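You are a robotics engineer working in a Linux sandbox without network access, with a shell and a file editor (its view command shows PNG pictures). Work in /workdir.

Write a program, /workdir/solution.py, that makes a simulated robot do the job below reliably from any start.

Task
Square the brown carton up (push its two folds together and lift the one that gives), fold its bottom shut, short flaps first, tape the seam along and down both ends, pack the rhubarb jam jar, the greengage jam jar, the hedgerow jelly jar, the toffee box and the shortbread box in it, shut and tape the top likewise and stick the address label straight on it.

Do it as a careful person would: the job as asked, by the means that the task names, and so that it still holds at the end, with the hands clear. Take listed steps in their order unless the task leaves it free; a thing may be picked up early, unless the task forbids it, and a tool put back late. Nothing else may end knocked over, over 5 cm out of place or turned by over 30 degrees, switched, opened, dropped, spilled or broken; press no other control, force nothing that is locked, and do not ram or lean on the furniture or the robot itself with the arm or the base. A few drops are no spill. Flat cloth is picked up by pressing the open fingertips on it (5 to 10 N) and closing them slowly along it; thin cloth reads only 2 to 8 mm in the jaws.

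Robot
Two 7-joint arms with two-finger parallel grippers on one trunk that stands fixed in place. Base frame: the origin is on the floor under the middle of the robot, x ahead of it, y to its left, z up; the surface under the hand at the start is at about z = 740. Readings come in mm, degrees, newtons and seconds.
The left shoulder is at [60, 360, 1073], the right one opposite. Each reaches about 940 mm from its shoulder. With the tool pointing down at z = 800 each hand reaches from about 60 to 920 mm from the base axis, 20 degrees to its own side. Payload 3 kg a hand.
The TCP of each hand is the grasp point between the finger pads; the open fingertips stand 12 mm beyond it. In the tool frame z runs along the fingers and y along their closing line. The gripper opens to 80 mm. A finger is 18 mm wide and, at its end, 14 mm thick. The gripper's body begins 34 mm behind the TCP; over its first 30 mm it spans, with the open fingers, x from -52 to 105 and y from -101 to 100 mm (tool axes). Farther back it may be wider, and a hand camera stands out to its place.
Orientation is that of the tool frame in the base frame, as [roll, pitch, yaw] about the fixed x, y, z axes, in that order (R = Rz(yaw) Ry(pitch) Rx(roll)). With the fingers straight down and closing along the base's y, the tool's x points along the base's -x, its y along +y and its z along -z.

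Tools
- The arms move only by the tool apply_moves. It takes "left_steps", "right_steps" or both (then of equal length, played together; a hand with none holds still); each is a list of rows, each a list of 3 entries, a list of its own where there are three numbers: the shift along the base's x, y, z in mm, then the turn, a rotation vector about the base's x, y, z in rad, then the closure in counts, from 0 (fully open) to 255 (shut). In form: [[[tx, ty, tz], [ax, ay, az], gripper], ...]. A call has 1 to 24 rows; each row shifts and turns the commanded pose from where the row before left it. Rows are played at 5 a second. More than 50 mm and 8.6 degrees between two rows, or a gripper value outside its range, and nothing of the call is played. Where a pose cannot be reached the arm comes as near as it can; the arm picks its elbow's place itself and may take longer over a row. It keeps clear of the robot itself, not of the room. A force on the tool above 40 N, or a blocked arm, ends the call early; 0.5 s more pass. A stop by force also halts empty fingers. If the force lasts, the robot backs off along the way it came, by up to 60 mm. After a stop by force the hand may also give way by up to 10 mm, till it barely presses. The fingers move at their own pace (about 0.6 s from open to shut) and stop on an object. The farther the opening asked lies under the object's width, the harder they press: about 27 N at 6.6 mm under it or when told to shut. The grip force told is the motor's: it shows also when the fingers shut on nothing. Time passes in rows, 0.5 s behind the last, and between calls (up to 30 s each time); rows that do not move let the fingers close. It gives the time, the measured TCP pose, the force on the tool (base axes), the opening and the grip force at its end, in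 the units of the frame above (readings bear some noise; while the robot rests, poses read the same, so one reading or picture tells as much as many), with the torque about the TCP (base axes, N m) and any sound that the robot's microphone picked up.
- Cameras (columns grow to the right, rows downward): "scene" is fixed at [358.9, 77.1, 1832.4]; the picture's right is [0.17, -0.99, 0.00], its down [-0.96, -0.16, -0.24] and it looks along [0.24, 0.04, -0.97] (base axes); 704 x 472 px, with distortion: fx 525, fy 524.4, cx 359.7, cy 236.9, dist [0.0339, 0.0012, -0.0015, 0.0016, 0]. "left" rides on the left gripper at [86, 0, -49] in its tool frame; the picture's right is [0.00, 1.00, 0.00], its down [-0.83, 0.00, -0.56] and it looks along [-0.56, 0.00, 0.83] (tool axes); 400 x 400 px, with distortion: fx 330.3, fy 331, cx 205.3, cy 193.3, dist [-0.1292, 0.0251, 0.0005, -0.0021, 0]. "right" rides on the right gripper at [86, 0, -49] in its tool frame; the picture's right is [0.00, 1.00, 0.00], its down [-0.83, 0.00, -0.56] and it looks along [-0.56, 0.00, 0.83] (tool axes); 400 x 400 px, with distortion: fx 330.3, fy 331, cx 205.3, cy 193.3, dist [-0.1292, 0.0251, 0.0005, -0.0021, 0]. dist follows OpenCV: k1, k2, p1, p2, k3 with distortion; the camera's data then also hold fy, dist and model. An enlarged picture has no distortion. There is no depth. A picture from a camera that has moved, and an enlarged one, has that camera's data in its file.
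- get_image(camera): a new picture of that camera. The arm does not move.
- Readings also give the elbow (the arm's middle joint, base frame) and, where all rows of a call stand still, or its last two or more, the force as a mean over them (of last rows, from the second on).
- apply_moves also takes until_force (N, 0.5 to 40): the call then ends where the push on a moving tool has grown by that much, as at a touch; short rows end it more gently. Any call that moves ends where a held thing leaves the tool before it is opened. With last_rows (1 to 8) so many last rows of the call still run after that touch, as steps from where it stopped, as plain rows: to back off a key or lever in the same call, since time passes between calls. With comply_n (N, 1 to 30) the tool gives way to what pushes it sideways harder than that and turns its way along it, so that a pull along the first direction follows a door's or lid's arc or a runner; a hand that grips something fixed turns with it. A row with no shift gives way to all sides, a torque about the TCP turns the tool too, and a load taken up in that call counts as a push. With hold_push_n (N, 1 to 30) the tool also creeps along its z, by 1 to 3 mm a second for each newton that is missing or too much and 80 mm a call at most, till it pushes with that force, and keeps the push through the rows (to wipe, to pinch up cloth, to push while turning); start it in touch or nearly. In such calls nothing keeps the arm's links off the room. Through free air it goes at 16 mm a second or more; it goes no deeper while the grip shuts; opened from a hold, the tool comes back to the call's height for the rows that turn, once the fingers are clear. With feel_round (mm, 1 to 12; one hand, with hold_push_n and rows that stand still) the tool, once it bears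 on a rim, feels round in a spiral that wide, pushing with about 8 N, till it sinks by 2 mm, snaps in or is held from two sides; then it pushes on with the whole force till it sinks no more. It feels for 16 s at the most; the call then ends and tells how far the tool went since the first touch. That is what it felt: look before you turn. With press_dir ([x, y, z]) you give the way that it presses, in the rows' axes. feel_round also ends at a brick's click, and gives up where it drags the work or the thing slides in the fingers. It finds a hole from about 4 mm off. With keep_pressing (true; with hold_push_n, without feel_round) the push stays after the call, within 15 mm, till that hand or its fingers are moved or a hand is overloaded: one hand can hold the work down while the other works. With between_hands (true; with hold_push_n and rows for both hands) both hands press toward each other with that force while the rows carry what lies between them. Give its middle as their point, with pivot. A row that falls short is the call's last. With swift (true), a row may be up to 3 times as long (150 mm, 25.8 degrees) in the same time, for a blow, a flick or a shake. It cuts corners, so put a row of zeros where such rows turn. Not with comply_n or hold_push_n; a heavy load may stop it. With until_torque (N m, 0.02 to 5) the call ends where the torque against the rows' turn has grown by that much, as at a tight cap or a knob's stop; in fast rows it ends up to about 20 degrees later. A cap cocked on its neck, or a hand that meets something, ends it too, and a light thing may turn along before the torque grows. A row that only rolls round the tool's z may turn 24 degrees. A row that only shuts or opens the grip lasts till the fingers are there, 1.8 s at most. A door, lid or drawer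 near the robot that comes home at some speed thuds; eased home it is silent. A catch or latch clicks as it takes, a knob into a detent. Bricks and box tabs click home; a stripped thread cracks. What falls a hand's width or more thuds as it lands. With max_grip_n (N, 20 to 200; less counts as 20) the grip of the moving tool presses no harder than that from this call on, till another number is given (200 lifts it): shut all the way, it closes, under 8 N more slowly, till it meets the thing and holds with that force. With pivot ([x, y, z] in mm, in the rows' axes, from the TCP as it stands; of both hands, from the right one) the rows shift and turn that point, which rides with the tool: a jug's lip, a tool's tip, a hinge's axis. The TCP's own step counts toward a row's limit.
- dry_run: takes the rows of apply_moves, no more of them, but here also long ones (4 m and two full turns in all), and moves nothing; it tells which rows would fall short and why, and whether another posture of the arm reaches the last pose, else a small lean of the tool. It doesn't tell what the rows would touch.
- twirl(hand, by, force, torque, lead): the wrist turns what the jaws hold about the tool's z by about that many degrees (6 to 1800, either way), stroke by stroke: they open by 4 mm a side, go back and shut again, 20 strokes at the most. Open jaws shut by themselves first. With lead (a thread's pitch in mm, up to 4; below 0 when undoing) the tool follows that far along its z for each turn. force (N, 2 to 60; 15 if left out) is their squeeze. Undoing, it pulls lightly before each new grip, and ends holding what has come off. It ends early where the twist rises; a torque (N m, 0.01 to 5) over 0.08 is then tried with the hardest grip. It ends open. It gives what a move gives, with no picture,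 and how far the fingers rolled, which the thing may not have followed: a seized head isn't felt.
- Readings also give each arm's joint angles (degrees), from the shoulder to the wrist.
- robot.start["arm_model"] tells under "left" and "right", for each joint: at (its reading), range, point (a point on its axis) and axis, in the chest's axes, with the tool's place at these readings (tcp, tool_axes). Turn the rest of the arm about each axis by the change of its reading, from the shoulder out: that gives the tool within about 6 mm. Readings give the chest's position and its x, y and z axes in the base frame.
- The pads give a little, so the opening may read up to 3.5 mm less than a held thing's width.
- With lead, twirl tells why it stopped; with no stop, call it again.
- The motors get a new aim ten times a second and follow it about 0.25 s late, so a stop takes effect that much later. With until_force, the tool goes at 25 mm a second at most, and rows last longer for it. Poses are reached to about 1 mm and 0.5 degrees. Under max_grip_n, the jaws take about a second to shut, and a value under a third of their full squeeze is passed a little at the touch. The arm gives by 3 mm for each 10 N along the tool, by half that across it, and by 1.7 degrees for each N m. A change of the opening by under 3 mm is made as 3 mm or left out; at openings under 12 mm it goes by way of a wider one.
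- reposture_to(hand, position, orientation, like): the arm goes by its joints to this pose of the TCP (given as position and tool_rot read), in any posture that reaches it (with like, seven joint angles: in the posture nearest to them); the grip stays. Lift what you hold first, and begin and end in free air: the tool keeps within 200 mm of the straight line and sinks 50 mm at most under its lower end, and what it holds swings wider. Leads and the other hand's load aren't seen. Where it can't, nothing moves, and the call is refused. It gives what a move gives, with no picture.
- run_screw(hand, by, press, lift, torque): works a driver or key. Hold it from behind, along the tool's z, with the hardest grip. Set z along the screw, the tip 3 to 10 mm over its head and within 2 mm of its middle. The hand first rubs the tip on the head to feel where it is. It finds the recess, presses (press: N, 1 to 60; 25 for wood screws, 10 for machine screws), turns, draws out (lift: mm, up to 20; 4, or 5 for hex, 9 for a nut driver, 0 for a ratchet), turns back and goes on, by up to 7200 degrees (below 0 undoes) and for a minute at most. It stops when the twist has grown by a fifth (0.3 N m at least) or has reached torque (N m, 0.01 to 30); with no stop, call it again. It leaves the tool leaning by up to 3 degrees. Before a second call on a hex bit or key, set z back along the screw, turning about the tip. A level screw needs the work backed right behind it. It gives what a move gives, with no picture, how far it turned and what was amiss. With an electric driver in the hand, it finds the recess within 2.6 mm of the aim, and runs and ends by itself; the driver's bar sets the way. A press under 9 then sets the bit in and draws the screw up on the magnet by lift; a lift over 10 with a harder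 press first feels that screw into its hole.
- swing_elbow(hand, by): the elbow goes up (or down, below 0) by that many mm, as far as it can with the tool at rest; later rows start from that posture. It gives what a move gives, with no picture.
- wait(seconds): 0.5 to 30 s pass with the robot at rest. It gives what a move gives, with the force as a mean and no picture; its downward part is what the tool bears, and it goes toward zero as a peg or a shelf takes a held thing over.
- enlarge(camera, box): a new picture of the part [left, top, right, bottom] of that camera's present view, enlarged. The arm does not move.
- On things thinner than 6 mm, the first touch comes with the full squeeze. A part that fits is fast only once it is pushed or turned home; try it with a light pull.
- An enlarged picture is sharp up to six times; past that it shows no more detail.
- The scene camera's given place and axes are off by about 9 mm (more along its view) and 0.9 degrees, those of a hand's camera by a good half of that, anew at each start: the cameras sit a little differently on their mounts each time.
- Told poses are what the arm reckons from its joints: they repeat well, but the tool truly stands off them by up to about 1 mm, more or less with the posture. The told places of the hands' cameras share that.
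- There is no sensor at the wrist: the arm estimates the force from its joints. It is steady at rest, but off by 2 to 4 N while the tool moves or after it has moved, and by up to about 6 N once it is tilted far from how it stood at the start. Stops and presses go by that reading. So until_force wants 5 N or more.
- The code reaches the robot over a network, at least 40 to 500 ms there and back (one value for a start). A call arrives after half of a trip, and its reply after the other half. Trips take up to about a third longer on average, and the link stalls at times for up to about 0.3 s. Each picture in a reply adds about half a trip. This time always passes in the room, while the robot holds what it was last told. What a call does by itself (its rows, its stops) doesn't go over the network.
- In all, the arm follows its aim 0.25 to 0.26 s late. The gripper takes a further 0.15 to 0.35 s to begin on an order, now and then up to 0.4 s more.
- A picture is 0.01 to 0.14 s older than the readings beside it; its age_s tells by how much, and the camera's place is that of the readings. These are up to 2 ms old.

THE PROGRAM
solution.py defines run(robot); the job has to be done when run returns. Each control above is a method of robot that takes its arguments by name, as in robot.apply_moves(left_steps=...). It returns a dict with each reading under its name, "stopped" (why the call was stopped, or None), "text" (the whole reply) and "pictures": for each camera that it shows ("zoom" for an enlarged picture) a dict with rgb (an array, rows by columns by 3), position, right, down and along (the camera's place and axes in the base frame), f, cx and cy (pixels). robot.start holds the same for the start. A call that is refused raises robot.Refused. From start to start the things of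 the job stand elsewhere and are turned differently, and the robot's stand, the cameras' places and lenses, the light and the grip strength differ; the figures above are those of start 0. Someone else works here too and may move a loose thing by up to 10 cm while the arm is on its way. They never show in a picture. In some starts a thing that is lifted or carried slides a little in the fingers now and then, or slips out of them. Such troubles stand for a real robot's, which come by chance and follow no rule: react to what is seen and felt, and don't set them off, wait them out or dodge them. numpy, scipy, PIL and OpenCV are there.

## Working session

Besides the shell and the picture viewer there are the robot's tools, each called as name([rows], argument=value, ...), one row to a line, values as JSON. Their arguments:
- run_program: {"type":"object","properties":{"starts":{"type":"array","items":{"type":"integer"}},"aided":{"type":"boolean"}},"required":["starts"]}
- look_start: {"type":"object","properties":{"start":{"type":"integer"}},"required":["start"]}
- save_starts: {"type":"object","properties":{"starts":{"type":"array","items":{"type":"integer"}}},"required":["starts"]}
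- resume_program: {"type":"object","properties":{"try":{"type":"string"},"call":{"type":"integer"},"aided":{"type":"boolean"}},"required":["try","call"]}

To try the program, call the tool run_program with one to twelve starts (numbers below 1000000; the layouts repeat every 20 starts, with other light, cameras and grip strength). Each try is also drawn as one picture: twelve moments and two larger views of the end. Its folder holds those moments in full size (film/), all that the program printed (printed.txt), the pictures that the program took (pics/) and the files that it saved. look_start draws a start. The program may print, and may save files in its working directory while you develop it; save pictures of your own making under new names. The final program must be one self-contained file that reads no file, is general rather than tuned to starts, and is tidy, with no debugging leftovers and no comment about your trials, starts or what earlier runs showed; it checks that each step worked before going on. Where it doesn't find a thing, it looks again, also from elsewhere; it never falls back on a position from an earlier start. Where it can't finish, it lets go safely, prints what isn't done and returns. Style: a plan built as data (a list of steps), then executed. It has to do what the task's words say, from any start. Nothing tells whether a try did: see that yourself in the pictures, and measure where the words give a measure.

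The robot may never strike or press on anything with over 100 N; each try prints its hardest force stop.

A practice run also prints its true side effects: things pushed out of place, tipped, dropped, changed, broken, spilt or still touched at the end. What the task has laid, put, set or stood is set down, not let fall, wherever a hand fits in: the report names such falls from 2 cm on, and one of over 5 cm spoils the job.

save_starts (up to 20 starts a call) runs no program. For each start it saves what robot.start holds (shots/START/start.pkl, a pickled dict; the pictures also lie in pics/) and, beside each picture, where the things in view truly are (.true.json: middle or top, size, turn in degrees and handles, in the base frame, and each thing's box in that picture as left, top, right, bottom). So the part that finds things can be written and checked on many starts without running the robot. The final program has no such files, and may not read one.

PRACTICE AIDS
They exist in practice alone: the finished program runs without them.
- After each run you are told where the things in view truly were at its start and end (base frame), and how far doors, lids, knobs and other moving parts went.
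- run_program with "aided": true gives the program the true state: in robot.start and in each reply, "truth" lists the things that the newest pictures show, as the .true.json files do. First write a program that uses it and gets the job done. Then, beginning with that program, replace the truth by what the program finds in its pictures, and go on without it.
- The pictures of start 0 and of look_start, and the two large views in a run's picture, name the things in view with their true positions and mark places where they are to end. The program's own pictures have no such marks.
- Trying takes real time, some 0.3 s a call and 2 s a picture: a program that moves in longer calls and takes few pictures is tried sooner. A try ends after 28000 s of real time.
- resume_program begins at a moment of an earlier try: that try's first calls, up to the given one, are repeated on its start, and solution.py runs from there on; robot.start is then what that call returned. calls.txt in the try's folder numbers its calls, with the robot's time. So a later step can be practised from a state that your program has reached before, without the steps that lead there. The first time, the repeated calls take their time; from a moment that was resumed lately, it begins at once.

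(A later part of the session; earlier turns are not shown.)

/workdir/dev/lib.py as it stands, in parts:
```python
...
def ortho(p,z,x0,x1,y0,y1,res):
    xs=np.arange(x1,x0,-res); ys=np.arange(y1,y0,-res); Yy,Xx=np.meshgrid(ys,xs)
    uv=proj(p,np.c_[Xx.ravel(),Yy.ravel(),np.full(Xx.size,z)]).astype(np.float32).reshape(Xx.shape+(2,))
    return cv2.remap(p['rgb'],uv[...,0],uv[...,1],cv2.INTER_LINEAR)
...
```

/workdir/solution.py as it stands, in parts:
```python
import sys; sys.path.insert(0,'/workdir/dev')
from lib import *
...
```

run_program(starts=[1,10,11,12,13,14,15,16,17,18,19], aided=true)

```text
start 1: the program ran to its end; ended at 78 s after 44 calls; force stops 0; side effects: none; picture: runs/049_start1/film.png
truly, at the start (base frame, mm): brown carton middle [640.0, 162.0, 742.0], turned -90.0 degrees; rhubarb jam jar middle [594.0, 357.0, 771.0], turned -98.0 degrees; brown carton inside top [596.0, 162.0, 823.0], turned -90.0 degrees; greengage jam jar middle [315.0, 459.0, 771.0], turned 161.0 degrees; hedgerow jelly jar middle [414.0, 37.0, 771.0], turned 115.0 degrees; toffee box middle [432.0, 256.0, 770.0], turned 162.0 degrees; shortbread box middle [735.0, 351.0, 767.0], turned 132.0 degrees; address label middle [569.0, -377.0, 815.0], turned -90.0 degrees; brown carton back wall middle [641.0, 2.0, 751.0], turned to 178.0 degrees (shut 90.0, open 0.0); brown carton back bottom flap middle [550.0, 1.0, 751.0], turned to 0.0 degrees (shut 90.0, open 0.0); red tape gun middle [544.0, -187.0, 769.0], turned 17.0 degrees; brown carton back top flap middle [733.0, 3.0, 751.0], turned to 0.0 degrees (shut 90.0, open 0.0); carton leaflet middle [882.0, 63.0, 873.0], turned -93.0 degrees; brown carton left bottom flap middle [552.0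, 196.0, 748.0], turned to 0.0 degrees (shut 90.0, open 0.0); brown carton front bottom flap middle [549.0, 161.0, 742.0], turned to 0.0 degrees (shut 90.0, open 0.0); brown carton left wall middle [640.0, 197.0, 748.0], turned to 2.0 degrees (shut 90.0, open 0.0)
truly, at the end (base frame, mm): brown carton middle [640.0, 162.0, 742.0], turned -90.0 degrees; rhubarb jam jar middle [594.0, 357.0, 771.0], turned -98.0 degrees; brown carton inside top [596.0, 162.0, 823.0], turned -90.0 degrees; greengage jam jar middle [315.0, 459.0, 771.0], turned 161.0 degrees; hedgerow jelly jar middle [414.0, 37.0, 771.0], turned 115.0 degrees; toffee box middle [432.0, 256.0, 770.0], turned 162.0 degrees; shortbread box middle [735.0, 351.0, 767.0], turned 132.0 degrees; address label middle [569.0, -377.0, 815.0], turned -90.0 degrees
truly, parts that move: brown carton back wall turns from 90 (shut) to 0 (open) degrees: 178 at the start, 178 to 178 on the way, 178 at the end; brown carton back bottom flap turns from 90 (shut) to 0 (open) degrees: 0 at the start, 0 to 0 on the way, 0 at the end; brown carton back top flap turns from 90 (shut) to 0 (open) degrees: 0 at the start, 0 to 0 on the way, 0 at the end; brown carton left bottom flap turns from 90 (shut) to 0 (open) degrees: 0 at the start, 0 to 0 on the way, 0 at the end; brown carton front bottom flap turns from 90 (shut) to 0 (open) degrees: 0 at the start, 0 to 0 on the way, 0 at the end; brown carton left wall turns from 90 (shut) to 0 (open) degrees: 2 at the start, 2 to 2 on the way, 2 at the end; brown carton front top flap turns from 90 (shut) to 0 (open) degrees: 0 at the start, 0 to 0 on the way, 0 at the end; brown carton left top flap turns from 90 (shut) to 0 (open) degrees: 0 at the start, 0 to 0 on the way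, 0 at the end

start 10: the program ran to its end; ended at 79 s after 44 calls; force stops 0; side effects: none; picture: runs/049_start10/film.png
truly, at the start (base frame, mm): brown carton middle [615.0, -17.0, 742.0], turned -99.0 degrees; rhubarb jam jar middle [684.0, 194.0, 771.0], turned 172.0 degrees; brown carton inside top [571.0, -10.0, 823.0], turned -99.0 degrees; greengage jam jar middle [541.0, 341.0, 771.0], turned -164.0 degrees; hedgerow jelly jar middle [751.0, 338.0, 771.0], turned -71.0 degrees; toffee box middle [778.0, 214.0, 770.0], turned 135.0 degrees; shortbread box middle [505.0, 256.0, 767.0], turned -9.0 degrees; address label middle [663.0, -525.0, 815.0], turned -87.0 degrees; brown carton back wall middle [590.0, -175.0, 751.0], turned to 178.0 degrees (shut 90.0, open 0.0); brown carton back bottom flap middle [499.0, -160.0, 751.0], turned to 0.0 degrees (shut 90.0, open 0.0); brown carton back top flap middle [680.0, -189.0, 751.0], turned to 0.0 degrees (shut 90.0, open 0.0); brown carton front bottom flap middle [525.0, -3.0, 742.0], turned to 0.0 degrees (shut 90.0, open 0.0); red tape gun middle [601.0, -367.0, 769.0], turned 1.0 degrees; brown carton left wall middle [620.0, 18.0, 748.0], turned to 2.0 degrees (shut 90.0, open 0.0); brown carton front top flap middle [705.0, -31.0, 742.0], turned to 0.0 degrees (shut 90.0, open 0.0); brown carton left bottom flap middle [534.0, 32.0, 748.0], turned to 0.0 degrees (shut 90.0, open 0.0)
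truly, at the end (base frame, mm): rhubarb jam jar middle [684.0, 194.0, 771.0], turned 172.0 degrees; brown carton inside top [571.0, -10.0, 823.0], turned -99.0 degrees; greengage jam jar middle [541.0, 341.0, 771.0], turned -164.0 degrees; hedgerow jelly jar middle [751.0, 338.0, 771.0], turned -71.0 degrees; toffee box middle [778.0, 214.0, 770.0], turned 135.0 degrees; shortbread box middle [505.0, 256.0, 767.0], turned -9.0 degrees; address label middle [663.0, -525.0, 815.0], turned -87.0 degrees
truly, parts that move: brown carton back wall turns from 90 (shut) to 0 (open) degrees: 178 at the start, 178 to 178 on the way, 178 at the end; brown carton back bottom flap turns from 90 (shut) to 0 (open) degrees: 0 at the start, 0 to 0 on the way, 0 at the end; brown carton back top flap turns from 90 (shut) to 0 (open) degrees: 0 at the start, 0 to 0 on the way, 0 at the end; brown carton front bottom flap turns from 90 (shut) to 0 (open) degrees: 0 at the start, 0 to 0 on the way, 0 at the end; brown carton left wall turns from 90 (shut) to 0 (open) degrees: 2 at the start, 2 to 2 on the way, 2 at the end; brown carton front top flap turns from 90 (shut) to 0 (open) degrees: 0 at the start, 0 to 0 on the way, 0 at the end; brown carton left bottom flap turns from 90 (shut) to 0 (open) degrees: 0 at the start, 0 to 0 on the way, 0 at the end; brown carton left top flap turns from 90 (shut) to 0 (open) degrees: 0 at the start, 0 to 0 on the way, 0 at the end

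start 11: the program ran to its end; ended at 65 s after 44 calls; force stops 0; side effects: none; picture: runs/049_start11/film.png
truly, at the start (base frame, mm): brown carton middle [595.0, 145.0, 742.0], turned -90.0 degrees; rhubarb jam jar middle [455.0, 318.0, 771.0], turned 175.0 degrees; brown carton inside top [550.0, 145.0, 823.0], turned -90.0 degrees; greengage jam jar middle [577.0, 318.0, 771.0], turned -65.0 degrees; hedgerow jelly jar middle [699.0, 328.0, 771.0], turned -14.0 degrees; toffee box middle [527.0, 421.0, 770.0], turned 126.0 degrees; shortbread box middle [680.0, 491.0, 767.0], turned 79.0 degrees; address label middle [685.0, -370.0, 815.0], turned -90.0 degrees; brown carton back bottom flap middle [504.0, -15.0, 751.0], turned to 0.0 degrees (shut 90.0, open 0.0); brown carton back wall middle [595.0, -15.0, 751.0], turned to 178.0 degrees (shut 90.0, open 0.0); brown carton back top flap middle [686.0, -15.0, 751.0], turned to 0.0 degrees (shut 90.0, open 0.0); brown carton front bottom flap middle [504.0, 145.0, 742.0], turned to 0.0 degrees (shut 90.0, open 0.0); brown carton left bottom flap middle [507.0, 180.0, 748.0], turned to 0.0 degrees (shut 90.0, open 0.0); red tape gun middle [619.0, -223.0, 769.0], turned 5.0 degrees; brown carton left wall middle [595.0, 180.0, 748.0], turned to 2.0 degrees (shut 90.0, open 0.0); brown carton front top flap middle [686.0, 145.0, 742.0], turned to 0.0 degrees (shut 90.0, open 0.0)
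truly, at the end (base frame, mm): brown carton middle [595.0, 145.0, 742.0], turned -90.0 degrees; rhubarb jam jar middle [455.0, 318.0, 771.0], turned 175.0 degrees; brown carton inside top [550.0, 145.0, 823.0], turned -90.0 degrees; greengage jam jar middle [577.0, 318.0, 771.0], turned -65.0 degrees; hedgerow jelly jar middle [699.0, 328.0, 771.0], turned -14.0 degrees; toffee box middle [527.0, 421.0, 770.0], turned 126.0 degrees; shortbread box middle [680.0, 491.0, 767.0], turned 79.0 degrees; address label middle [685.0, -370.0, 815.0], turned -90.0 degrees
truly, parts that move: brown carton back bottom flap turns from 90 (shut) to 0 (open) degrees: 0 at the start, 0 to 0 on the way, 0 at the end; brown carton back wall turns from 90 (shut) to 0 (open) degrees: 178 at the start, 178 to 178 on the way, 178 at the end; brown carton back top flap turns from 90 (shut) to 0 (open) degrees: 0 at the start, 0 to 0 on the way, 0 at the end; brown carton front bottom flap turns from 90 (shut) to 0 (open) degrees: 0 at the start, 0 to 0 on the way, 0 at the end; brown carton left bottom flap turns from 90 (shut) to 0 (open) degrees: 0 at the start, 0 to 0 on the way, 0 at the end; brown carton left wall turns from 90 (shut) to 0 (open) degrees: 2 at the start, 2 to 2 on the way, 2 at the end; brown carton front top flap turns from 90 (shut) to 0 (open) degrees: 0 at the start, 0 to 0 on the way, 0 at the end; brown carton left top flap turns from 90 (shut) to 0 (open) degrees: 0 at the start, 0 to 0 on the way, 0 at the end

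start 12: the program ran to its end; ended at 72 s after 44 calls; force stops 0; side effects: none; picture: runs/049_start12/film.png
truly, at the start (base frame, mm): brown carton middle [488.0, 75.0, 742.0], turned -81.0 degrees; rhubarb jam jar middle [685.0, 273.0, 771.0], turned 56.0 degrees; brown carton inside top [444.0, 69.0, 823.0], turned -81.0 degrees; greengage jam jar middle [439.0, 388.0, 771.0], turned 173.0 degrees; hedgerow jelly jar middle [584.0, 382.0, 771.0], turned 67.0 degrees; toffee box middle [675.0, 177.0, 770.0], turned -125.0 degrees; shortbread box middle [388.0, 311.0, 767.0], turned -21.0 degrees; address label middle [591.0, -477.0, 815.0], turned -90.0 degrees; brown carton back wall middle [513.0, -83.0, 751.0], turned to 178.0 degrees (shut 90.0, open 0.0); brown carton back bottom flap middle [423.0, -97.0, 751.0], turned to 0.0 degrees (shut 90.0, open 0.0); brown carton back top flap middle [603.0, -68.0, 751.0], turned to 0.0 degrees (shut 90.0, open 0.0); brown carton front bottom flap middle [398.0, 61.0, 742.0], turned to 0.0 degrees (shut 90.0, open 0.0); brown carton left wall middle [483.0, 110.0, 748.0], turned to 2.0 degrees (shut 90.0, open 0.0); brown carton left bottom flap middle [396.0, 97.0, 748.0], turned to 0.0 degrees (shut 90.0, open 0.0); brown carton front top flap middle [578.0, 90.0, 742.0], turned to 0.0 degrees (shut 90.0, open 0.0); brown carton left top flap middle [569.0, 124.0, 748.0], turned to 0.0 degrees (shut 90.0, open 0.0)
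truly, at the end (base frame, mm): rhubarb jam jar middle [685.0, 273.0, 771.0], turned 56.0 degrees; brown carton inside top [444.0, 69.0, 823.0], turned -81.0 degrees; greengage jam jar middle [439.0, 388.0, 771.0], turned 173.0 degrees; hedgerow jelly jar middle [584.0, 382.0, 771.0], turned 67.0 degrees; toffee box middle [675.0, 177.0, 770.0], turned -125.0 degrees; shortbread box middle [388.0, 311.0, 767.0], turned -21.0 degrees; address label middle [591.0, -477.0, 815.0], turned -90.0 degrees
truly, parts that move: brown carton back wall turns from 90 (shut) to 0 (open) degrees: 178 at the start, 178 to 178 on the way, 178 at the end; brown carton back bottom flap turns from 90 (shut) to 0 (open) degrees: 0 at the start, 0 to 0 on the way, 0 at the end; brown carton back top flap turns from 90 (shut) to 0 (open) degrees: 0 at the start, 0 to 0 on the way, 0 at the end; brown carton front bottom flap turns from 90 (shut) to 0 (open) degrees: 0 at the start, 0 to 0 on the way, 0 at the end; brown carton left wall turns from 90 (shut) to 0 (open) degrees: 2 at the start, 2 to 2 on the way, 2 at the end; brown carton left bottom flap turns from 90 (shut) to 0 (open) degrees: 0 at the start, 0 to 0 on the way, 0 at the end; brown carton front top flap turns from 90 (shut) to 0 (open) degrees: 0 at the start, 0 to 0 on the way, 0 at the end; brown carton left top flap turns from 90 (shut) to 0 (open) degrees: 0 at the start, 0 to 0 on the way, 0 at the end

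start 13: the program ran to its end; ended at 87 s after 44 calls; force stops 0; side effects: none; picture: runs/049_start13/film.png
truly, at the start (base frame, mm): brown carton middle [391.0, 18.0, 742.0], turned -90.0 degrees; rhubarb jam jar middle [357.0, 185.0, 771.0], turned 106.0 degrees; brown carton inside top [346.0, 18.0, 823.0], turned -90.0 degrees; greengage jam jar middle [382.0, 315.0, 771.0], turned 20.0 degrees; hedgerow jelly jar middle [638.0, 300.0, 771.0], turned 8.0 degrees; toffee box middle [664.0, 96.0, 770.0], turned -16.0 degrees; shortbread box middle [456.0, 248.0, 767.0], turned 98.0 degrees; address label middle [519.0, -527.0, 815.0], turned -91.0 degrees; carton leaflet middle [835.0, 37.0, 873.0], turned -87.0 degrees; brown carton back top flap middle [483.0, -141.0, 751.0], turned to 0.0 degrees (shut 90.0, open 0.0); red tape gun middle [537.0, -342.0, 769.0], turned 1.0 degrees; brown carton front top flap middle [482.0, 19.0, 742.0], turned to 0.0 degrees (shut 90.0, open 0.0); brown carton left top flap middle [478.0, 54.0, 748.0], turned to 0.0 degrees (shut 90.0, open 0.0); brown carton back wall middle [392.0, -142.0, 751.0], turned to 178.0 degrees (shut 90.0, open 0.0); brown carton left wall middle [390.0, 53.0, 748.0], turned to 2.0 degrees (shut 90.0, open 0.0)
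truly, at the end (base frame, mm): brown carton middle [391.0, 18.0, 742.0], turned -90.0 degrees; rhubarb jam jar middle [357.0, 185.0, 771.0], turned 106.0 degrees; brown carton inside top [346.0, 18.0, 823.0], turned -90.0 degrees; greengage jam jar middle [382.0, 315.0, 771.0], turned 20.0 degrees; hedgerow jelly jar middle [638.0, 300.0, 771.0], turned 8.0 degrees; toffee box middle [664.0, 96.0, 770.0], turned -16.0 degrees; shortbread box middle [456.0, 248.0, 767.0], turned 98.0 degrees; address label middle [519.0, -527.0, 815.0], turned -91.0 degrees
truly, parts that move: brown carton back top flap turns from 90 (shut) to 0 (open) degrees: 0 at the start, 0 to 0 on the way, 0 at the end; brown carton front top flap turns from 90 (shut) to 0 (open) degrees: 0 at the start, 0 to 0 on the way, 0 at the end; brown carton left top flap turns from 90 (shut) to 0 (open) degrees: 0 at the start, 0 to 0 on the way, 0 at the end; brown carton back wall turns from 90 (shut) to 0 (open) degrees: 178 at the start, 178 to 178 on the way, 178 at the end; brown carton left wall turns from 90 (shut) to 0 (open) degrees: 2 at the start, 2 to 2 on the way, 2 at the end; brown carton back bottom flap turns from 90 (shut) to 0 (open) degrees: 0 at the start, 0 to 0 on the way, 0 at the end; brown carton front bottom flap turns from 90 (shut) to 0 (open) degrees: 0 at the start, 0 to 0 on the way, 0 at the end; brown carton left bottom flap turns from 90 (shut) to 0 (open) degrees: 0 at the start, 0 to 0 on the way, 0 at the end

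start 14: the program ran to its end; ended at 77 s after 44 calls; force stops 0; side effects: none; picture: runs/049_start14/film.png
truly, at the start (base frame, mm): brown carton middle [540.0, 58.0, 742.0], turned -88.0 degrees; rhubarb jam jar middle [391.0, 402.0, 771.0], turned -137.0 degrees; brown carton inside top [495.0, 57.0, 823.0], turned -88.0 degrees; greengage jam jar middle [586.0, 379.0, 771.0], turned 150.0 degrees; hedgerow jelly jar middle [402.0, 252.0, 771.0], turned -133.0 degrees; toffee box middle [476.0, 333.0, 770.0], turned -171.0 degrees; shortbread box middle [593.0, 269.0, 767.0], turned 155.0 degrees; brown carton back wall middle [544.0, -101.0, 751.0], turned to 178.0 degrees (shut 90.0, open 0.0); brown carton back bottom flap middle [453.0, -104.0, 751.0], turned to 0.0 degrees (shut 90.0, open 0.0); brown carton back top flap middle [635.0, -99.0, 751.0], turned to 0.0 degrees (shut 90.0, open 0.0); red tape gun middle [503.0, -299.0, 769.0], turned 8.0 degrees; brown carton front bottom flap middle [448.0, 56.0, 742.0], turned to 0.0 degrees (shut 90.0, open 0.0); brown carton left wall middle [539.0, 94.0, 748.0], turned to 2.0 degrees (shut 90.0, open 0.0); brown carton left bottom flap middle [451.0, 91.0, 748.0], turned to 0.0 degrees (shut 90.0, open 0.0); brown carton front top flap middle [631.0, 61.0, 742.0], turned to 0.0 degrees (shut 90.0, open 0.0); brown carton left top flap middle [626.0, 96.0, 748.0], turned to 0.0 degrees (shut 90.0, open 0.0)
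truly, at the end (base frame, mm): brown carton middle [540.0, 58.0, 742.0], turned -88.0 degrees; rhubarb jam jar middle [391.0, 402.0, 771.0], turned -137.0 degrees; brown carton inside top [495.0, 57.0, 823.0], turned -88.0 degrees; greengage jam jar middle [586.0, 379.0, 771.0], turned 150.0 degrees; hedgerow jelly jar middle [402.0, 252.0, 771.0], turned -133.0 degrees; toffee box middle [476.0, 333.0, 770.0], turned -171.0 degrees; shortbread box middle [593.0, 269.0, 767.0], turned 155.0 degrees; address label middle [586.0, -472.0, 815.0], turned -92.0 degrees
truly, parts that move: brown carton back wall turns from 90 (shut) to 0 (open) degrees: 178 at the start, 178 to 178 on the way, 178 at the end; brown carton back bottom flap turns from 90 (shut) to 0 (open) degrees: 0 at the start, 0 to 0 on the way, 0 at the end; brown carton back top flap turns from 90 (shut) to 0 (open) degrees: 0 at the start, 0 to 0 on the way, 0 at the end; brown carton front bottom flap turns from 90 (shut) to 0 (open) degrees: 0 at the start, 0 to 0 on the way, 0 at the end; brown carton left wall turns from 90 (shut) to 0 (open) degrees: 2 at the start, 2 to 2 on the way, 2 at the end; brown carton left bottom flap turns from 90 (shut) to 0 (open) degrees: 0 at the start, 0 to 0 on the way, 0 at the end; brown carton front top flap turns from 90 (shut) to 0 (open) degrees: 0 at the start, 0 to 0 on the way, 0 at the end; brown carton left top flap turns from 90 (shut) to 0 (open) degrees: 0 at the start, 0 to 0 on the way, 0 at the end

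start 15: the program crashed; ended at 63 s after 36 calls; force stops 0; side effects: none; picture: runs/049_start15/film.png
truly, at the start (base frame, mm): brown carton middle [501.0, 198.0, 742.0], turned -82.0 degrees; rhubarb jam jar middle [738.0, 249.0, 771.0], turned -74.0 degrees; brown carton inside top [457.0, 191.0, 823.0], turned -82.0 degrees; greengage jam jar middle [399.0, 434.0, 771.0], turned -121.0 degrees; hedgerow jelly jar middle [603.0, 449.0, 771.0], turned 93.0 degrees; toffee box middle [521.0, 397.0, 770.0], turned -34.0 degrees; shortbread box middle [768.0, 426.0, 767.0], turned -68.0 degrees; address label middle [635.0, -370.0, 815.0], turned -90.0 degrees; brown carton back top flap middle [614.0, 53.0, 751.0], turned to 0.0 degrees (shut 90.0, open 0.0); brown carton back wall middle [524.0, 40.0, 751.0], turned to 178.0 degrees (shut 90.0, open 0.0); brown carton left wall middle [496.0, 233.0, 748.0], turned to 2.0 degrees (shut 90.0, open 0.0); carton leaflet middle [913.0, 50.0, 873.0], turned -90.0 degrees; brown carton left bottom flap middle [409.0, 220.0, 748.0], turned to 0.0 degrees (shut 90.0, open 0.0); brown carton front top flap middle [591.0, 211.0, 742.0], turned to 0.0 degrees (shut 90.0, open 0.0); brown carton left top flap middle [582.0, 245.0, 748.0], turned to 0.0 degrees (shut 90.0, open 0.0); brown carton back bottom flap middle [434.0, 26.0, 751.0], turned to 0.0 degrees (shut 90.0, open 0.0)
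truly, at the end (base frame, mm): brown carton middle [501.0, 198.0, 742.0], turned -82.0 degrees; rhubarb jam jar middle [738.0, 249.0, 771.0], turned -74.0 degrees; brown carton inside top [457.0, 191.0, 823.0], turned -82.0 degrees; greengage jam jar middle [399.0, 434.0, 771.0], turned -121.0 degrees; hedgerow jelly jar middle [603.0, 449.0, 771.0], turned 93.0 degrees; toffee box middle [521.0, 397.0, 770.0], turned -34.0 degrees; shortbread box middle [768.0, 426.0, 767.0], turned -68.0 degrees; address label middle [635.0, -370.0, 815.0], turned -90.0 degrees; red tape gun middle [582.0, -200.0, 769.0], turned 2.0 degrees; label feeder middle [661.0, -370.0, 777.0], turned -90.0 degrees
truly, parts that move: brown carton back top flap turns from 90 (shut) to 0 (open) degrees: 0 at the start, 0 to 0 on the way, 0 at the end; brown carton back wall turns from 90 (shut) to 0 (open) degrees: 178 at the start, 178 to 178 on the way, 178 at the end; brown carton left wall turns from 90 (shut) to 0 (open) degrees: 2 at the start, 2 to 2 on the way, 2 at the end; brown carton left bottom flap turns from 90 (shut) to 0 (open) degrees: 0 at the start, 0 to 0 on the way, 0 at the end; brown carton front top flap turns from 90 (shut) to 0 (open) degrees: 0 at the start, 0 to 0 on the way, 0 at the end; brown carton left top flap turns from 90 (shut) to 0 (open) degrees: 0 at the start, 0 to 0 on the way, 0 at the end; brown carton back bottom flap turns from 90 (shut) to 0 (open) degrees: 0 at the start, 0 to 0 on the way, 0 at the end; brown carton front bottom flap turns from 90 (shut) to 0 (open) degrees: 0 at the start, 0 to 0 on the way, 0 at the end
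Traceback (most recent call last):
  File "solution.py", line 28, in run
    g=T['red tape gun']; p=np.array(g['centre'])+Rz(g['yaw'])@GRASP
      ~^^^^^^^^^^^^^^^^
KeyError: 'red tape gun'

start 16: the program ran to its end; ended at 73 s after 44 calls; force stops 0; side effects: none; picture: runs/049_start16/film.png
truly, at the start (base frame, mm): brown carton middle [528.0, 175.0, 742.0], turned -72.0 degrees; rhubarb jam jar middle [676.0, 401.0, 771.0], turned 171.0 degrees; brown carton inside top [486.0, 160.0, 823.0], turned -72.0 degrees; greengage jam jar middle [504.0, 500.0, 771.0], turned 163.0 degrees; hedgerow jelly jar middle [784.0, 128.0, 771.0], turned 26.0 degrees; toffee box middle [542.0, 387.0, 770.0], turned -152.0 degrees; shortbread box middle [637.0, 486.0, 767.0], turned 8.0 degrees; address label middle [699.0, -378.0, 815.0], turned -90.0 degrees; brown carton back wall middle [579.0, 23.0, 751.0], turned to 178.0 degrees (shut 90.0, open 0.0); brown carton back top flap middle [666.0, 52.0, 751.0], turned to 0.0 degrees (shut 90.0, open 0.0); brown carton back bottom flap middle [493.0, -6.0, 751.0], turned to 0.0 degrees (shut 90.0, open 0.0); red tape gun middle [698.0, -216.0, 769.0], turned -4.0 degrees; brown carton left top flap middle [600.0, 236.0, 748.0], turned to 0.0 degrees (shut 90.0, open 0.0); brown carton left wall middle [517.0, 208.0, 748.0], turned to 2.0 degrees (shut 90.0, open 0.0); brown carton front top flap middle [615.0, 204.0, 742.0], turned to 0.0 degrees (shut 90.0, open 0.0); brown carton left bottom flap middle [434.0, 180.0, 748.0], turned to 0.0 degrees (shut 90.0, open 0.0)
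truly, at the end (base frame, mm): rhubarb jam jar middle [676.0, 401.0, 771.0], turned 171.0 degrees; brown carton inside top [486.0, 160.0, 823.0], turned -72.0 degrees; greengage jam jar middle [504.0, 500.0, 771.0], turned 163.0 degrees; hedgerow jelly jar middle [784.0, 128.0, 771.0], turned 26.0 degrees; toffee box middle [542.0, 387.0, 770.0], turned -152.0 degrees; shortbread box middle [637.0, 486.0, 767.0], turned 8.0 degrees; address label middle [699.0, -378.0, 815.0], turned -90.0 degrees
truly, parts that move: brown carton back wall turns from 90 (shut) to 0 (open) degrees: 178 at the start, 178 to 178 on the way, 178 at the end; brown carton back top flap turns from 90 (shut) to 0 (open) degrees: 0 at the start, 0 to 0 on the way, 0 at the end; brown carton back bottom flap turns from 90 (shut) to 0 (open) degrees: 0 at the start, 0 to 0 on the way, 0 at the end; brown carton left top flap turns from 90 (shut) to 0 (open) degrees: 0 at the start, 0 to 0 on the way, 0 at the end; brown carton left wall turns from 90 (shut) to 0 (open) degrees: 2 at the start, 2 to 2 on the way, 2 at the end; brown carton front top flap turns from 90 (shut) to 0 (open) degrees: 0 at the start, 0 to 0 on the way, 0 at the end; brown carton left bottom flap turns from 90 (shut) to 0 (open) degrees: 0 at the start, 0 to 0 on the way, 0 at the end; brown carton front bottom flap turns from 90 (shut) to 0 (open) degrees: 0 at the start, 0 to 0 on the way, 0 at the end

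start 17: the program ran to its end; ended at 72 s after 44 calls; force stops 0; side effects: none; picture: runs/049_start17/film.png
truly, at the start (base frame, mm): brown carton middle [595.0, 236.0, 742.0], turned -109.0 degrees; rhubarb jam jar middle [479.0, 484.0, 771.0], turned 157.0 degrees; brown carton inside top [553.0, 251.0, 823.0], turned -109.0 degrees; greengage jam jar middle [429.0, 261.0, 771.0], turned -37.0 degrees; hedgerow jelly jar middle [372.0, 496.0, 771.0], turned 126.0 degrees; toffee box middle [684.0, 483.0, 770.0], turned 179.0 degrees; shortbread box middle [603.0, 439.0, 767.0], turned 78.0 degrees; address label middle [546.0, -329.0, 815.0], turned -90.0 degrees; brown carton back wall middle [543.0, 85.0, 751.0], turned to 178.0 degrees (shut 90.0, open 0.0); brown carton back top flap middle [629.0, 55.0, 751.0], turned to 0.0 degrees (shut 90.0, open 0.0); red tape gun middle [578.0, -157.0, 769.0], turned 5.0 degrees; brown carton back bottom flap middle [456.0, 115.0, 751.0], turned to 0.0 degrees (shut 90.0, open 0.0); brown carton left bottom flap middle [524.0, 298.0, 748.0], turned to 0.0 degrees (shut 90.0, open 0.0); carton leaflet middle [867.0, 10.0, 873.0], turned -92.0 degrees; brown carton front bottom flap middle [509.0, 266.0, 742.0], turned to 0.0 degrees (shut 90.0, open 0.0); brown carton front top flap middle [681.0, 206.0, 742.0], turned to 0.0 degrees (shut 90.0, open 0.0)
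truly, at the end (base frame, mm): rhubarb jam jar middle [479.0, 484.0, 771.0], turned 157.0 degrees; brown carton inside top [553.0, 251.0, 823.0], turned -109.0 degrees; greengage jam jar middle [429.0, 261.0, 771.0], turned -37.0 degrees; hedgerow jelly jar middle [372.0, 496.0, 771.0], turned 126.0 degrees; toffee box middle [684.0, 483.0, 770.0], turned 179.0 degrees; shortbread box middle [603.0, 439.0, 767.0], turned 78.0 degrees; address label middle [546.0, -329.0, 815.0], turned -90.0 degrees
truly, parts that move: brown carton back wall turns from 90 (shut) to 0 (open) degrees: 178 at the start, 178 to 178 on the way, 178 at the end; brown carton back top flap turns from 90 (shut) to 0 (open) degrees: 0 at the start, 0 to 0 on the way, 0 at the end; brown carton back bottom flap turns from 90 (shut) to 0 (open) degrees: 0 at the start, 0 to 0 on the way, 0 at the end; brown carton left bottom flap turns from 90 (shut) to 0 (open) degrees: 0 at the start, 0 to 0 on the way, 0 at the end; brown carton front bottom flap turns from 90 (shut) to 0 (open) degrees: 0 at the start, 0 to 0 on the way, 0 at the end; brown carton front top flap turns from 90 (shut) to 0 (open) degrees: 0 at the start, 0 to 0 on the way, 0 at the end; brown carton left wall turns from 90 (shut) to 0 (open) degrees: 2 at the start, 2 to 2 on the way, 2 at the end; brown carton right bottom flap turns from 90 (shut) to 0 (open) degrees: -0 at the start, -0 to -0 on the way, -0 at the end

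start 18: the program ran to its end; ended at 70 s after 44 calls; force stops 0; side effects: none; picture: runs/049_start18/film.png
truly, at the start (base frame, mm): brown carton middle [597.0, 102.0, 742.0], turned -89.0 degrees; rhubarb jam jar middle [718.0, 316.0, 771.0], turned -86.0 degrees; brown carton inside top [553.0, 102.0, 823.0], turned -89.0 degrees; greengage jam jar middle [453.0, 387.0, 771.0], turned 148.0 degrees; hedgerow jelly jar middle [467.0, 267.0, 771.0], turned -29.0 degrees; toffee box middle [640.0, 449.0, 770.0], turned 153.0 degrees; shortbread box middle [615.0, 327.0, 767.0], turned -106.0 degrees; address label middle [616.0, -424.0, 815.0], turned -91.0 degrees; brown carton back bottom flap middle [509.0, -59.0, 751.0], turned to 0.0 degrees (shut 90.0, open 0.0); brown carton back wall middle [600.0, -58.0, 751.0], turned to 178.0 degrees (shut 90.0, open 0.0); brown carton front bottom flap middle [506.0, 101.0, 742.0], turned to 0.0 degrees (shut 90.0, open 0.0); brown carton back top flap middle [691.0, -56.0, 751.0], turned to 0.0 degrees (shut 90.0, open 0.0); brown carton left bottom flap middle [509.0, 136.0, 748.0], turned to 0.0 degrees (shut 90.0, open 0.0); red tape gun middle [599.0, -269.0, 769.0], turned 6.0 degrees; brown carton left wall middle [597.0, 137.0, 748.0], turned to 2.0 degrees (shut 90.0, open 0.0); brown carton front top flap middle [689.0, 104.0, 742.0], turned to 0.0 degrees (shut 90.0, open 0.0)
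truly, at the end (base frame, mm): brown carton middle [597.0, 102.0, 742.0], turned -89.0 degrees; rhubarb jam jar middle [718.0, 316.0, 771.0], turned -86.0 degrees; brown carton inside top [553.0, 102.0, 823.0], turned -89.0 degrees; greengage jam jar middle [453.0, 387.0, 771.0], turned 148.0 degrees; hedgerow jelly jar middle [467.0, 267.0, 771.0], turned -29.0 degrees; toffee box middle [640.0, 449.0, 770.0], turned 153.0 degrees; shortbread box middle [615.0, 327.0, 767.0], turned -106.0 degrees; address label middle [616.0, -424.0, 815.0], turned -91.0 degrees
truly, parts that move: brown carton back bottom flap turns from 90 (shut) to 0 (open) degrees: 0 at the start, 0 to 0 on the way, 0 at the end; brown carton back wall turns from 90 (shut) to 0 (open) degrees: 178 at the start, 178 to 178 on the way, 178 at the end; brown carton front bottom flap turns from 90 (shut) to 0 (open) degrees: 0 at the start, 0 to 0 on the way, 0 at the end; brown carton back top flap turns from 90 (shut) to 0 (open) degrees: 0 at the start, 0 to 0 on the way, 0 at the end; brown carton left bottom flap turns from 90 (shut) to 0 (open) degrees: 0 at the start, 0 to 0 on the way, 0 at the end; brown carton left wall turns from 90 (shut) to 0 (open) degrees: 2 at the start, 2 to 2 on the way, 2 at the end; brown carton front top flap turns from 90 (shut) to 0 (open) degrees: 0 at the start, 0 to 0 on the way, 0 at the end; brown carton left top flap turns from 90 (shut) to 0 (open) degrees: 0 at the start, 0 to 0 on the way, 0 at the end

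start 19: the program ran to its end; ended at 85 s after 44 calls; force stops 0; side effects: none; picture: runs/049_start19/film.png
truly, at the start (base frame, mm): brown carton middle [389.0, 151.0, 742.0], turned -79.0 degrees; rhubarb jam jar middle [396.0, 443.0, 771.0], turned 96.0 degrees; brown carton inside top [345.0, 142.0, 823.0], turned -79.0 degrees; greengage jam jar middle [509.0, 443.0, 771.0], turned 95.0 degrees; hedgerow jelly jar middle [483.0, 334.0, 771.0], turned 42.0 degrees; toffee box middle [589.0, 105.0, 770.0], turned 25.0 degrees; shortbread box middle [612.0, 369.0, 767.0], turned -88.0 degrees; address label middle [636.0, -374.0, 815.0], turned -92.0 degrees; carton leaflet middle [827.0, 187.0, 873.0], turned -92.0 degrees; brown carton back top flap middle [509.0, 11.0, 751.0], turned to 0.0 degrees (shut 90.0, open 0.0); brown carton left top flap middle [468.0, 201.0, 748.0], turned to 0.0 degrees (shut 90.0, open 0.0); red tape gun middle [512.0, -208.0, 769.0], turned -7.0 degrees; brown carton back wall middle [419.0, -7.0, 751.0], turned to 178.0 degrees (shut 90.0, open 0.0); brown carton left wall middle [382.0, 185.0, 748.0], turned to 2.0 degrees (shut 90.0, open 0.0); brown carton front top flap middle [479.0, 168.0, 742.0], turned to 0.0 degrees (shut 90.0, open 0.0); brown carton left bottom flap middle [296.0, 169.0, 748.0], turned to 0.0 degrees (shut 90.0, open 0.0)
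truly, at the end (base frame, mm): rhubarb jam jar middle [396.0, 443.0, 771.0], turned 96.0 degrees; brown carton inside top [345.0, 142.0, 823.0], turned -79.0 degrees; greengage jam jar middle [509.0, 443.0, 771.0], turned 95.0 degrees; hedgerow jelly jar middle [483.0, 334.0, 771.0], turned 42.0 degrees; toffee box middle [589.0, 105.0, 770.0], turned 25.0 degrees; shortbread box middle [612.0, 369.0, 767.0], turned -88.0 degrees; address label middle [636.0, -374.0, 815.0], turned -92.0 degrees
truly, parts that move: brown carton back top flap turns from 90 (shut) to 0 (open) degrees: 0 at the start, 0 to 0 on the way, 0 at the end; brown carton left top flap turns from 90 (shut) to 0 (open) degrees: 0 at the start, 0 to 0 on the way, 0 at the end; brown carton back wall turns from 90 (shut) to 0 (open) degrees: 178 at the start, 178 to 178 on the way, 178 at the end; brown carton left wall turns from 90 (shut) to 0 (open) degrees: 2 at the start, 2 to 2 on the way, 2 at the end; brown carton front top flap turns from 90 (shut) to 0 (open) degrees: 0 at the start, 0 to 0 on the way, 0 at the end; brown carton left bottom flap turns from 90 (shut) to 0 (open) degrees: 0 at the start, 0 to 0 on the way, 0 at the end; brown carton front bottom flap turns from 90 (shut) to 0 (open) degrees: 0 at the start, 0 to 0 on the way, 0 at the end; brown carton back bottom flap turns from 90 (shut) to 0 (open) degrees: 0 at the start, 0 to 0 on the way, 0 at the end
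```

```bash
cd /workdir
mkdir -p data; for s in 0 2 3 4 5 6 7 8 9; do ln -sfn ../runs/048_start$s data/$s; done; for s in 1 10 11 12 13 14 15 16 17 18 19; do ln -sfn ../runs/049_start$s data/$s; done
python3 -c "
import pickle
r=pickle.load(open('data/1/dry.pkl','rb')); print({k:v for k,v in r.items()})"
cat > /tmp/m.py <<'EOF'
import sys; sys.path.insert(0,'/workdir/dev')
from lib import *
tiles=[]
for s in range(20):
    L=[pickle.load(open(f'/workdir/data/{s}/survey_{h}0.pkl','rb'))[0] for h in('left','right')]
    a=ortho(L[0],740,200,1050,0,650,3.3); b=ortho(L[1],740,200,1050,-650,0,3.3)
    t=np.ascontiguousarray(np.hstack([a,b])); cv2.putText(t,str(s),(5,20),0,.7,(255,0,0),2); tiles.append(t)
cv2.imwrite('/workdir/view/a.png',np.vstack([np.hstack(tiles[i:i+4]) for i in range(0,20,4)])[:,:,::-1])
EOF
python3 /tmp/m.py
```

```text
{'stopped': None, 'text': 'left hand would fall short: row 1, 2 (row 1: joint 2, 4 at its end (1 is at the shoulder); short by 78.0 mm and 0.0 degrees; no clear posture reaches the last pose from here)', 'left hand would fall short': 'row 1, 2 (row 1: joint 2, 4 at its end (1 is at the shoulder); short by 78.0 mm and 0.0 degrees; no clear posture reaches the last pose from here)', 'truth': [{'name': 'brown carton', 'centre': [640.0, 162.0, 742.0], 'size': [230.0, 101.0, 4.0], 'yaw': -90.0, 'tilt': 0, 'foot_top_z': [740.0, 743.0]}, {'name': 'rhubarb jam jar', 'centre': [594.0, 357.0, 771.0], 'size': [50.0, 50.0, 62.0], 'yaw': -98.0, 'tilt': 0, 'foot_top_z': [740.0, 802.0]}, {'name': 'brown carton inside', 'top': [596.0, 162.0, 823.0], 'size': [218.0, 148.0], 'yaw': -90.0}, {'name': 'greengage jam jar', 'centre': [315.0, 459.0, 771.0], 'size': [50.0, 50.0, 62.0], 'yaw': 161.0, 'tilt': 0, 'foot_top_z': [740.0, 802.0]}, {'name': 'hedgerow jelly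 jar', 'centre': [414.0, 37.0, 771.0], 'size': [50.0, 50.0, 62.0], 'yaw': 115.0, 'tilt': 0, 'foot_top_z': [740.0, 802.0]}, {'name': 'shortbread box', 'centre': [735.0, 351.0, 767.0], 'size': [80.0, 40.0, 55.0], 'yaw': 132.0, 'tilt': 0, 'foot_top_z': [740.0, 795.0]}, {'name': 'address label', 'centre': [569.0, -377.0, 815.0], 'size': [76.0, 114.0, 0.0], 'yaw': -90.0, 'tilt': 0, 'foot_top_z': [814.0, 816.0]}, {'name': 'label feeder', 'centre': [595.0, -377.0, 777.0], 'size': [120.0, 118.0, 75.0], 'yaw': -90.0, 'tilt': 0, 'foot_top_z': [740.0, 815.0]}, {'name': 'red tape gun', 'centre': [544.0, -187.0, 769.0], 'size': [307.0, 125.0, 58.0], 'yaw': 17.0, 'tilt': 0, 'foot_top_z': [740.0, 798.0], 'handles': [[460.0, -231.0, 769.0]]}, {'name': 'yellow t-shirt', 'centre': [831.0, -582.0, 772.0], 'corners': [[731.0, -653.0, 744.0], [780.0, -683.0, 744.0], [948.0, -535.0, 748.0], [875.0, -483.0, 742.0]], 'top_z': 851.0, 'own_corners': [[835.0, -661.0, 741.0], [827.0, -589.0, 741.0], [929.0, -533.0, 741.0], [754.0, -637.0, 741.0]], 'lies_open': 0.2, 'neck': [853.0, -498.0, 745.0]}, {'name': 'brown carton right wall', 'centre': [642.0, -33.0, 745.0], 'moves': 'turns', 'axis': [-1.0, -0.01, 0.0], 'pivot': [641.0, 47.0, 743.0], 'now': 2.0, 'shut_open': [90.0, 0.0]}, {'name': 'brown carton back bottom flap', 'centre': [550.0, 1.0, 751.0], 'handles': [[518.0, -36.0, 751.0]], 'moves': 'turns', 'axis': [0.01, -1.0, 0.0], 'pivot': [591.0, 2.0, 751.0], 'now': 0.0, 'shut_open': [90.0, 0.0]}, {'name': 'brown carton right top flap', 'centre': [729.0, -32.0, 745.0], 'handles': [[761.0, -32.0, 745.0]], 'moves': 'turns', 'axis': [0.01, -1.0, 0.03], 'pivot': [689.0, -32.0, 745.0], 'now': -0.0, 'shut_open': [90.0, 0.0]}, {'name': 'brown carton back wall', 'centre': [641.0, 2.0, 751.0], 'moves': 'turns',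 'axis': [-1.0, -0.01, 0.0], 'pivot': [642.0, -113.0, 749.0], 'now': 178.0, 'shut_open': [90.0, 0.0]}], 'pictures': {}}
```

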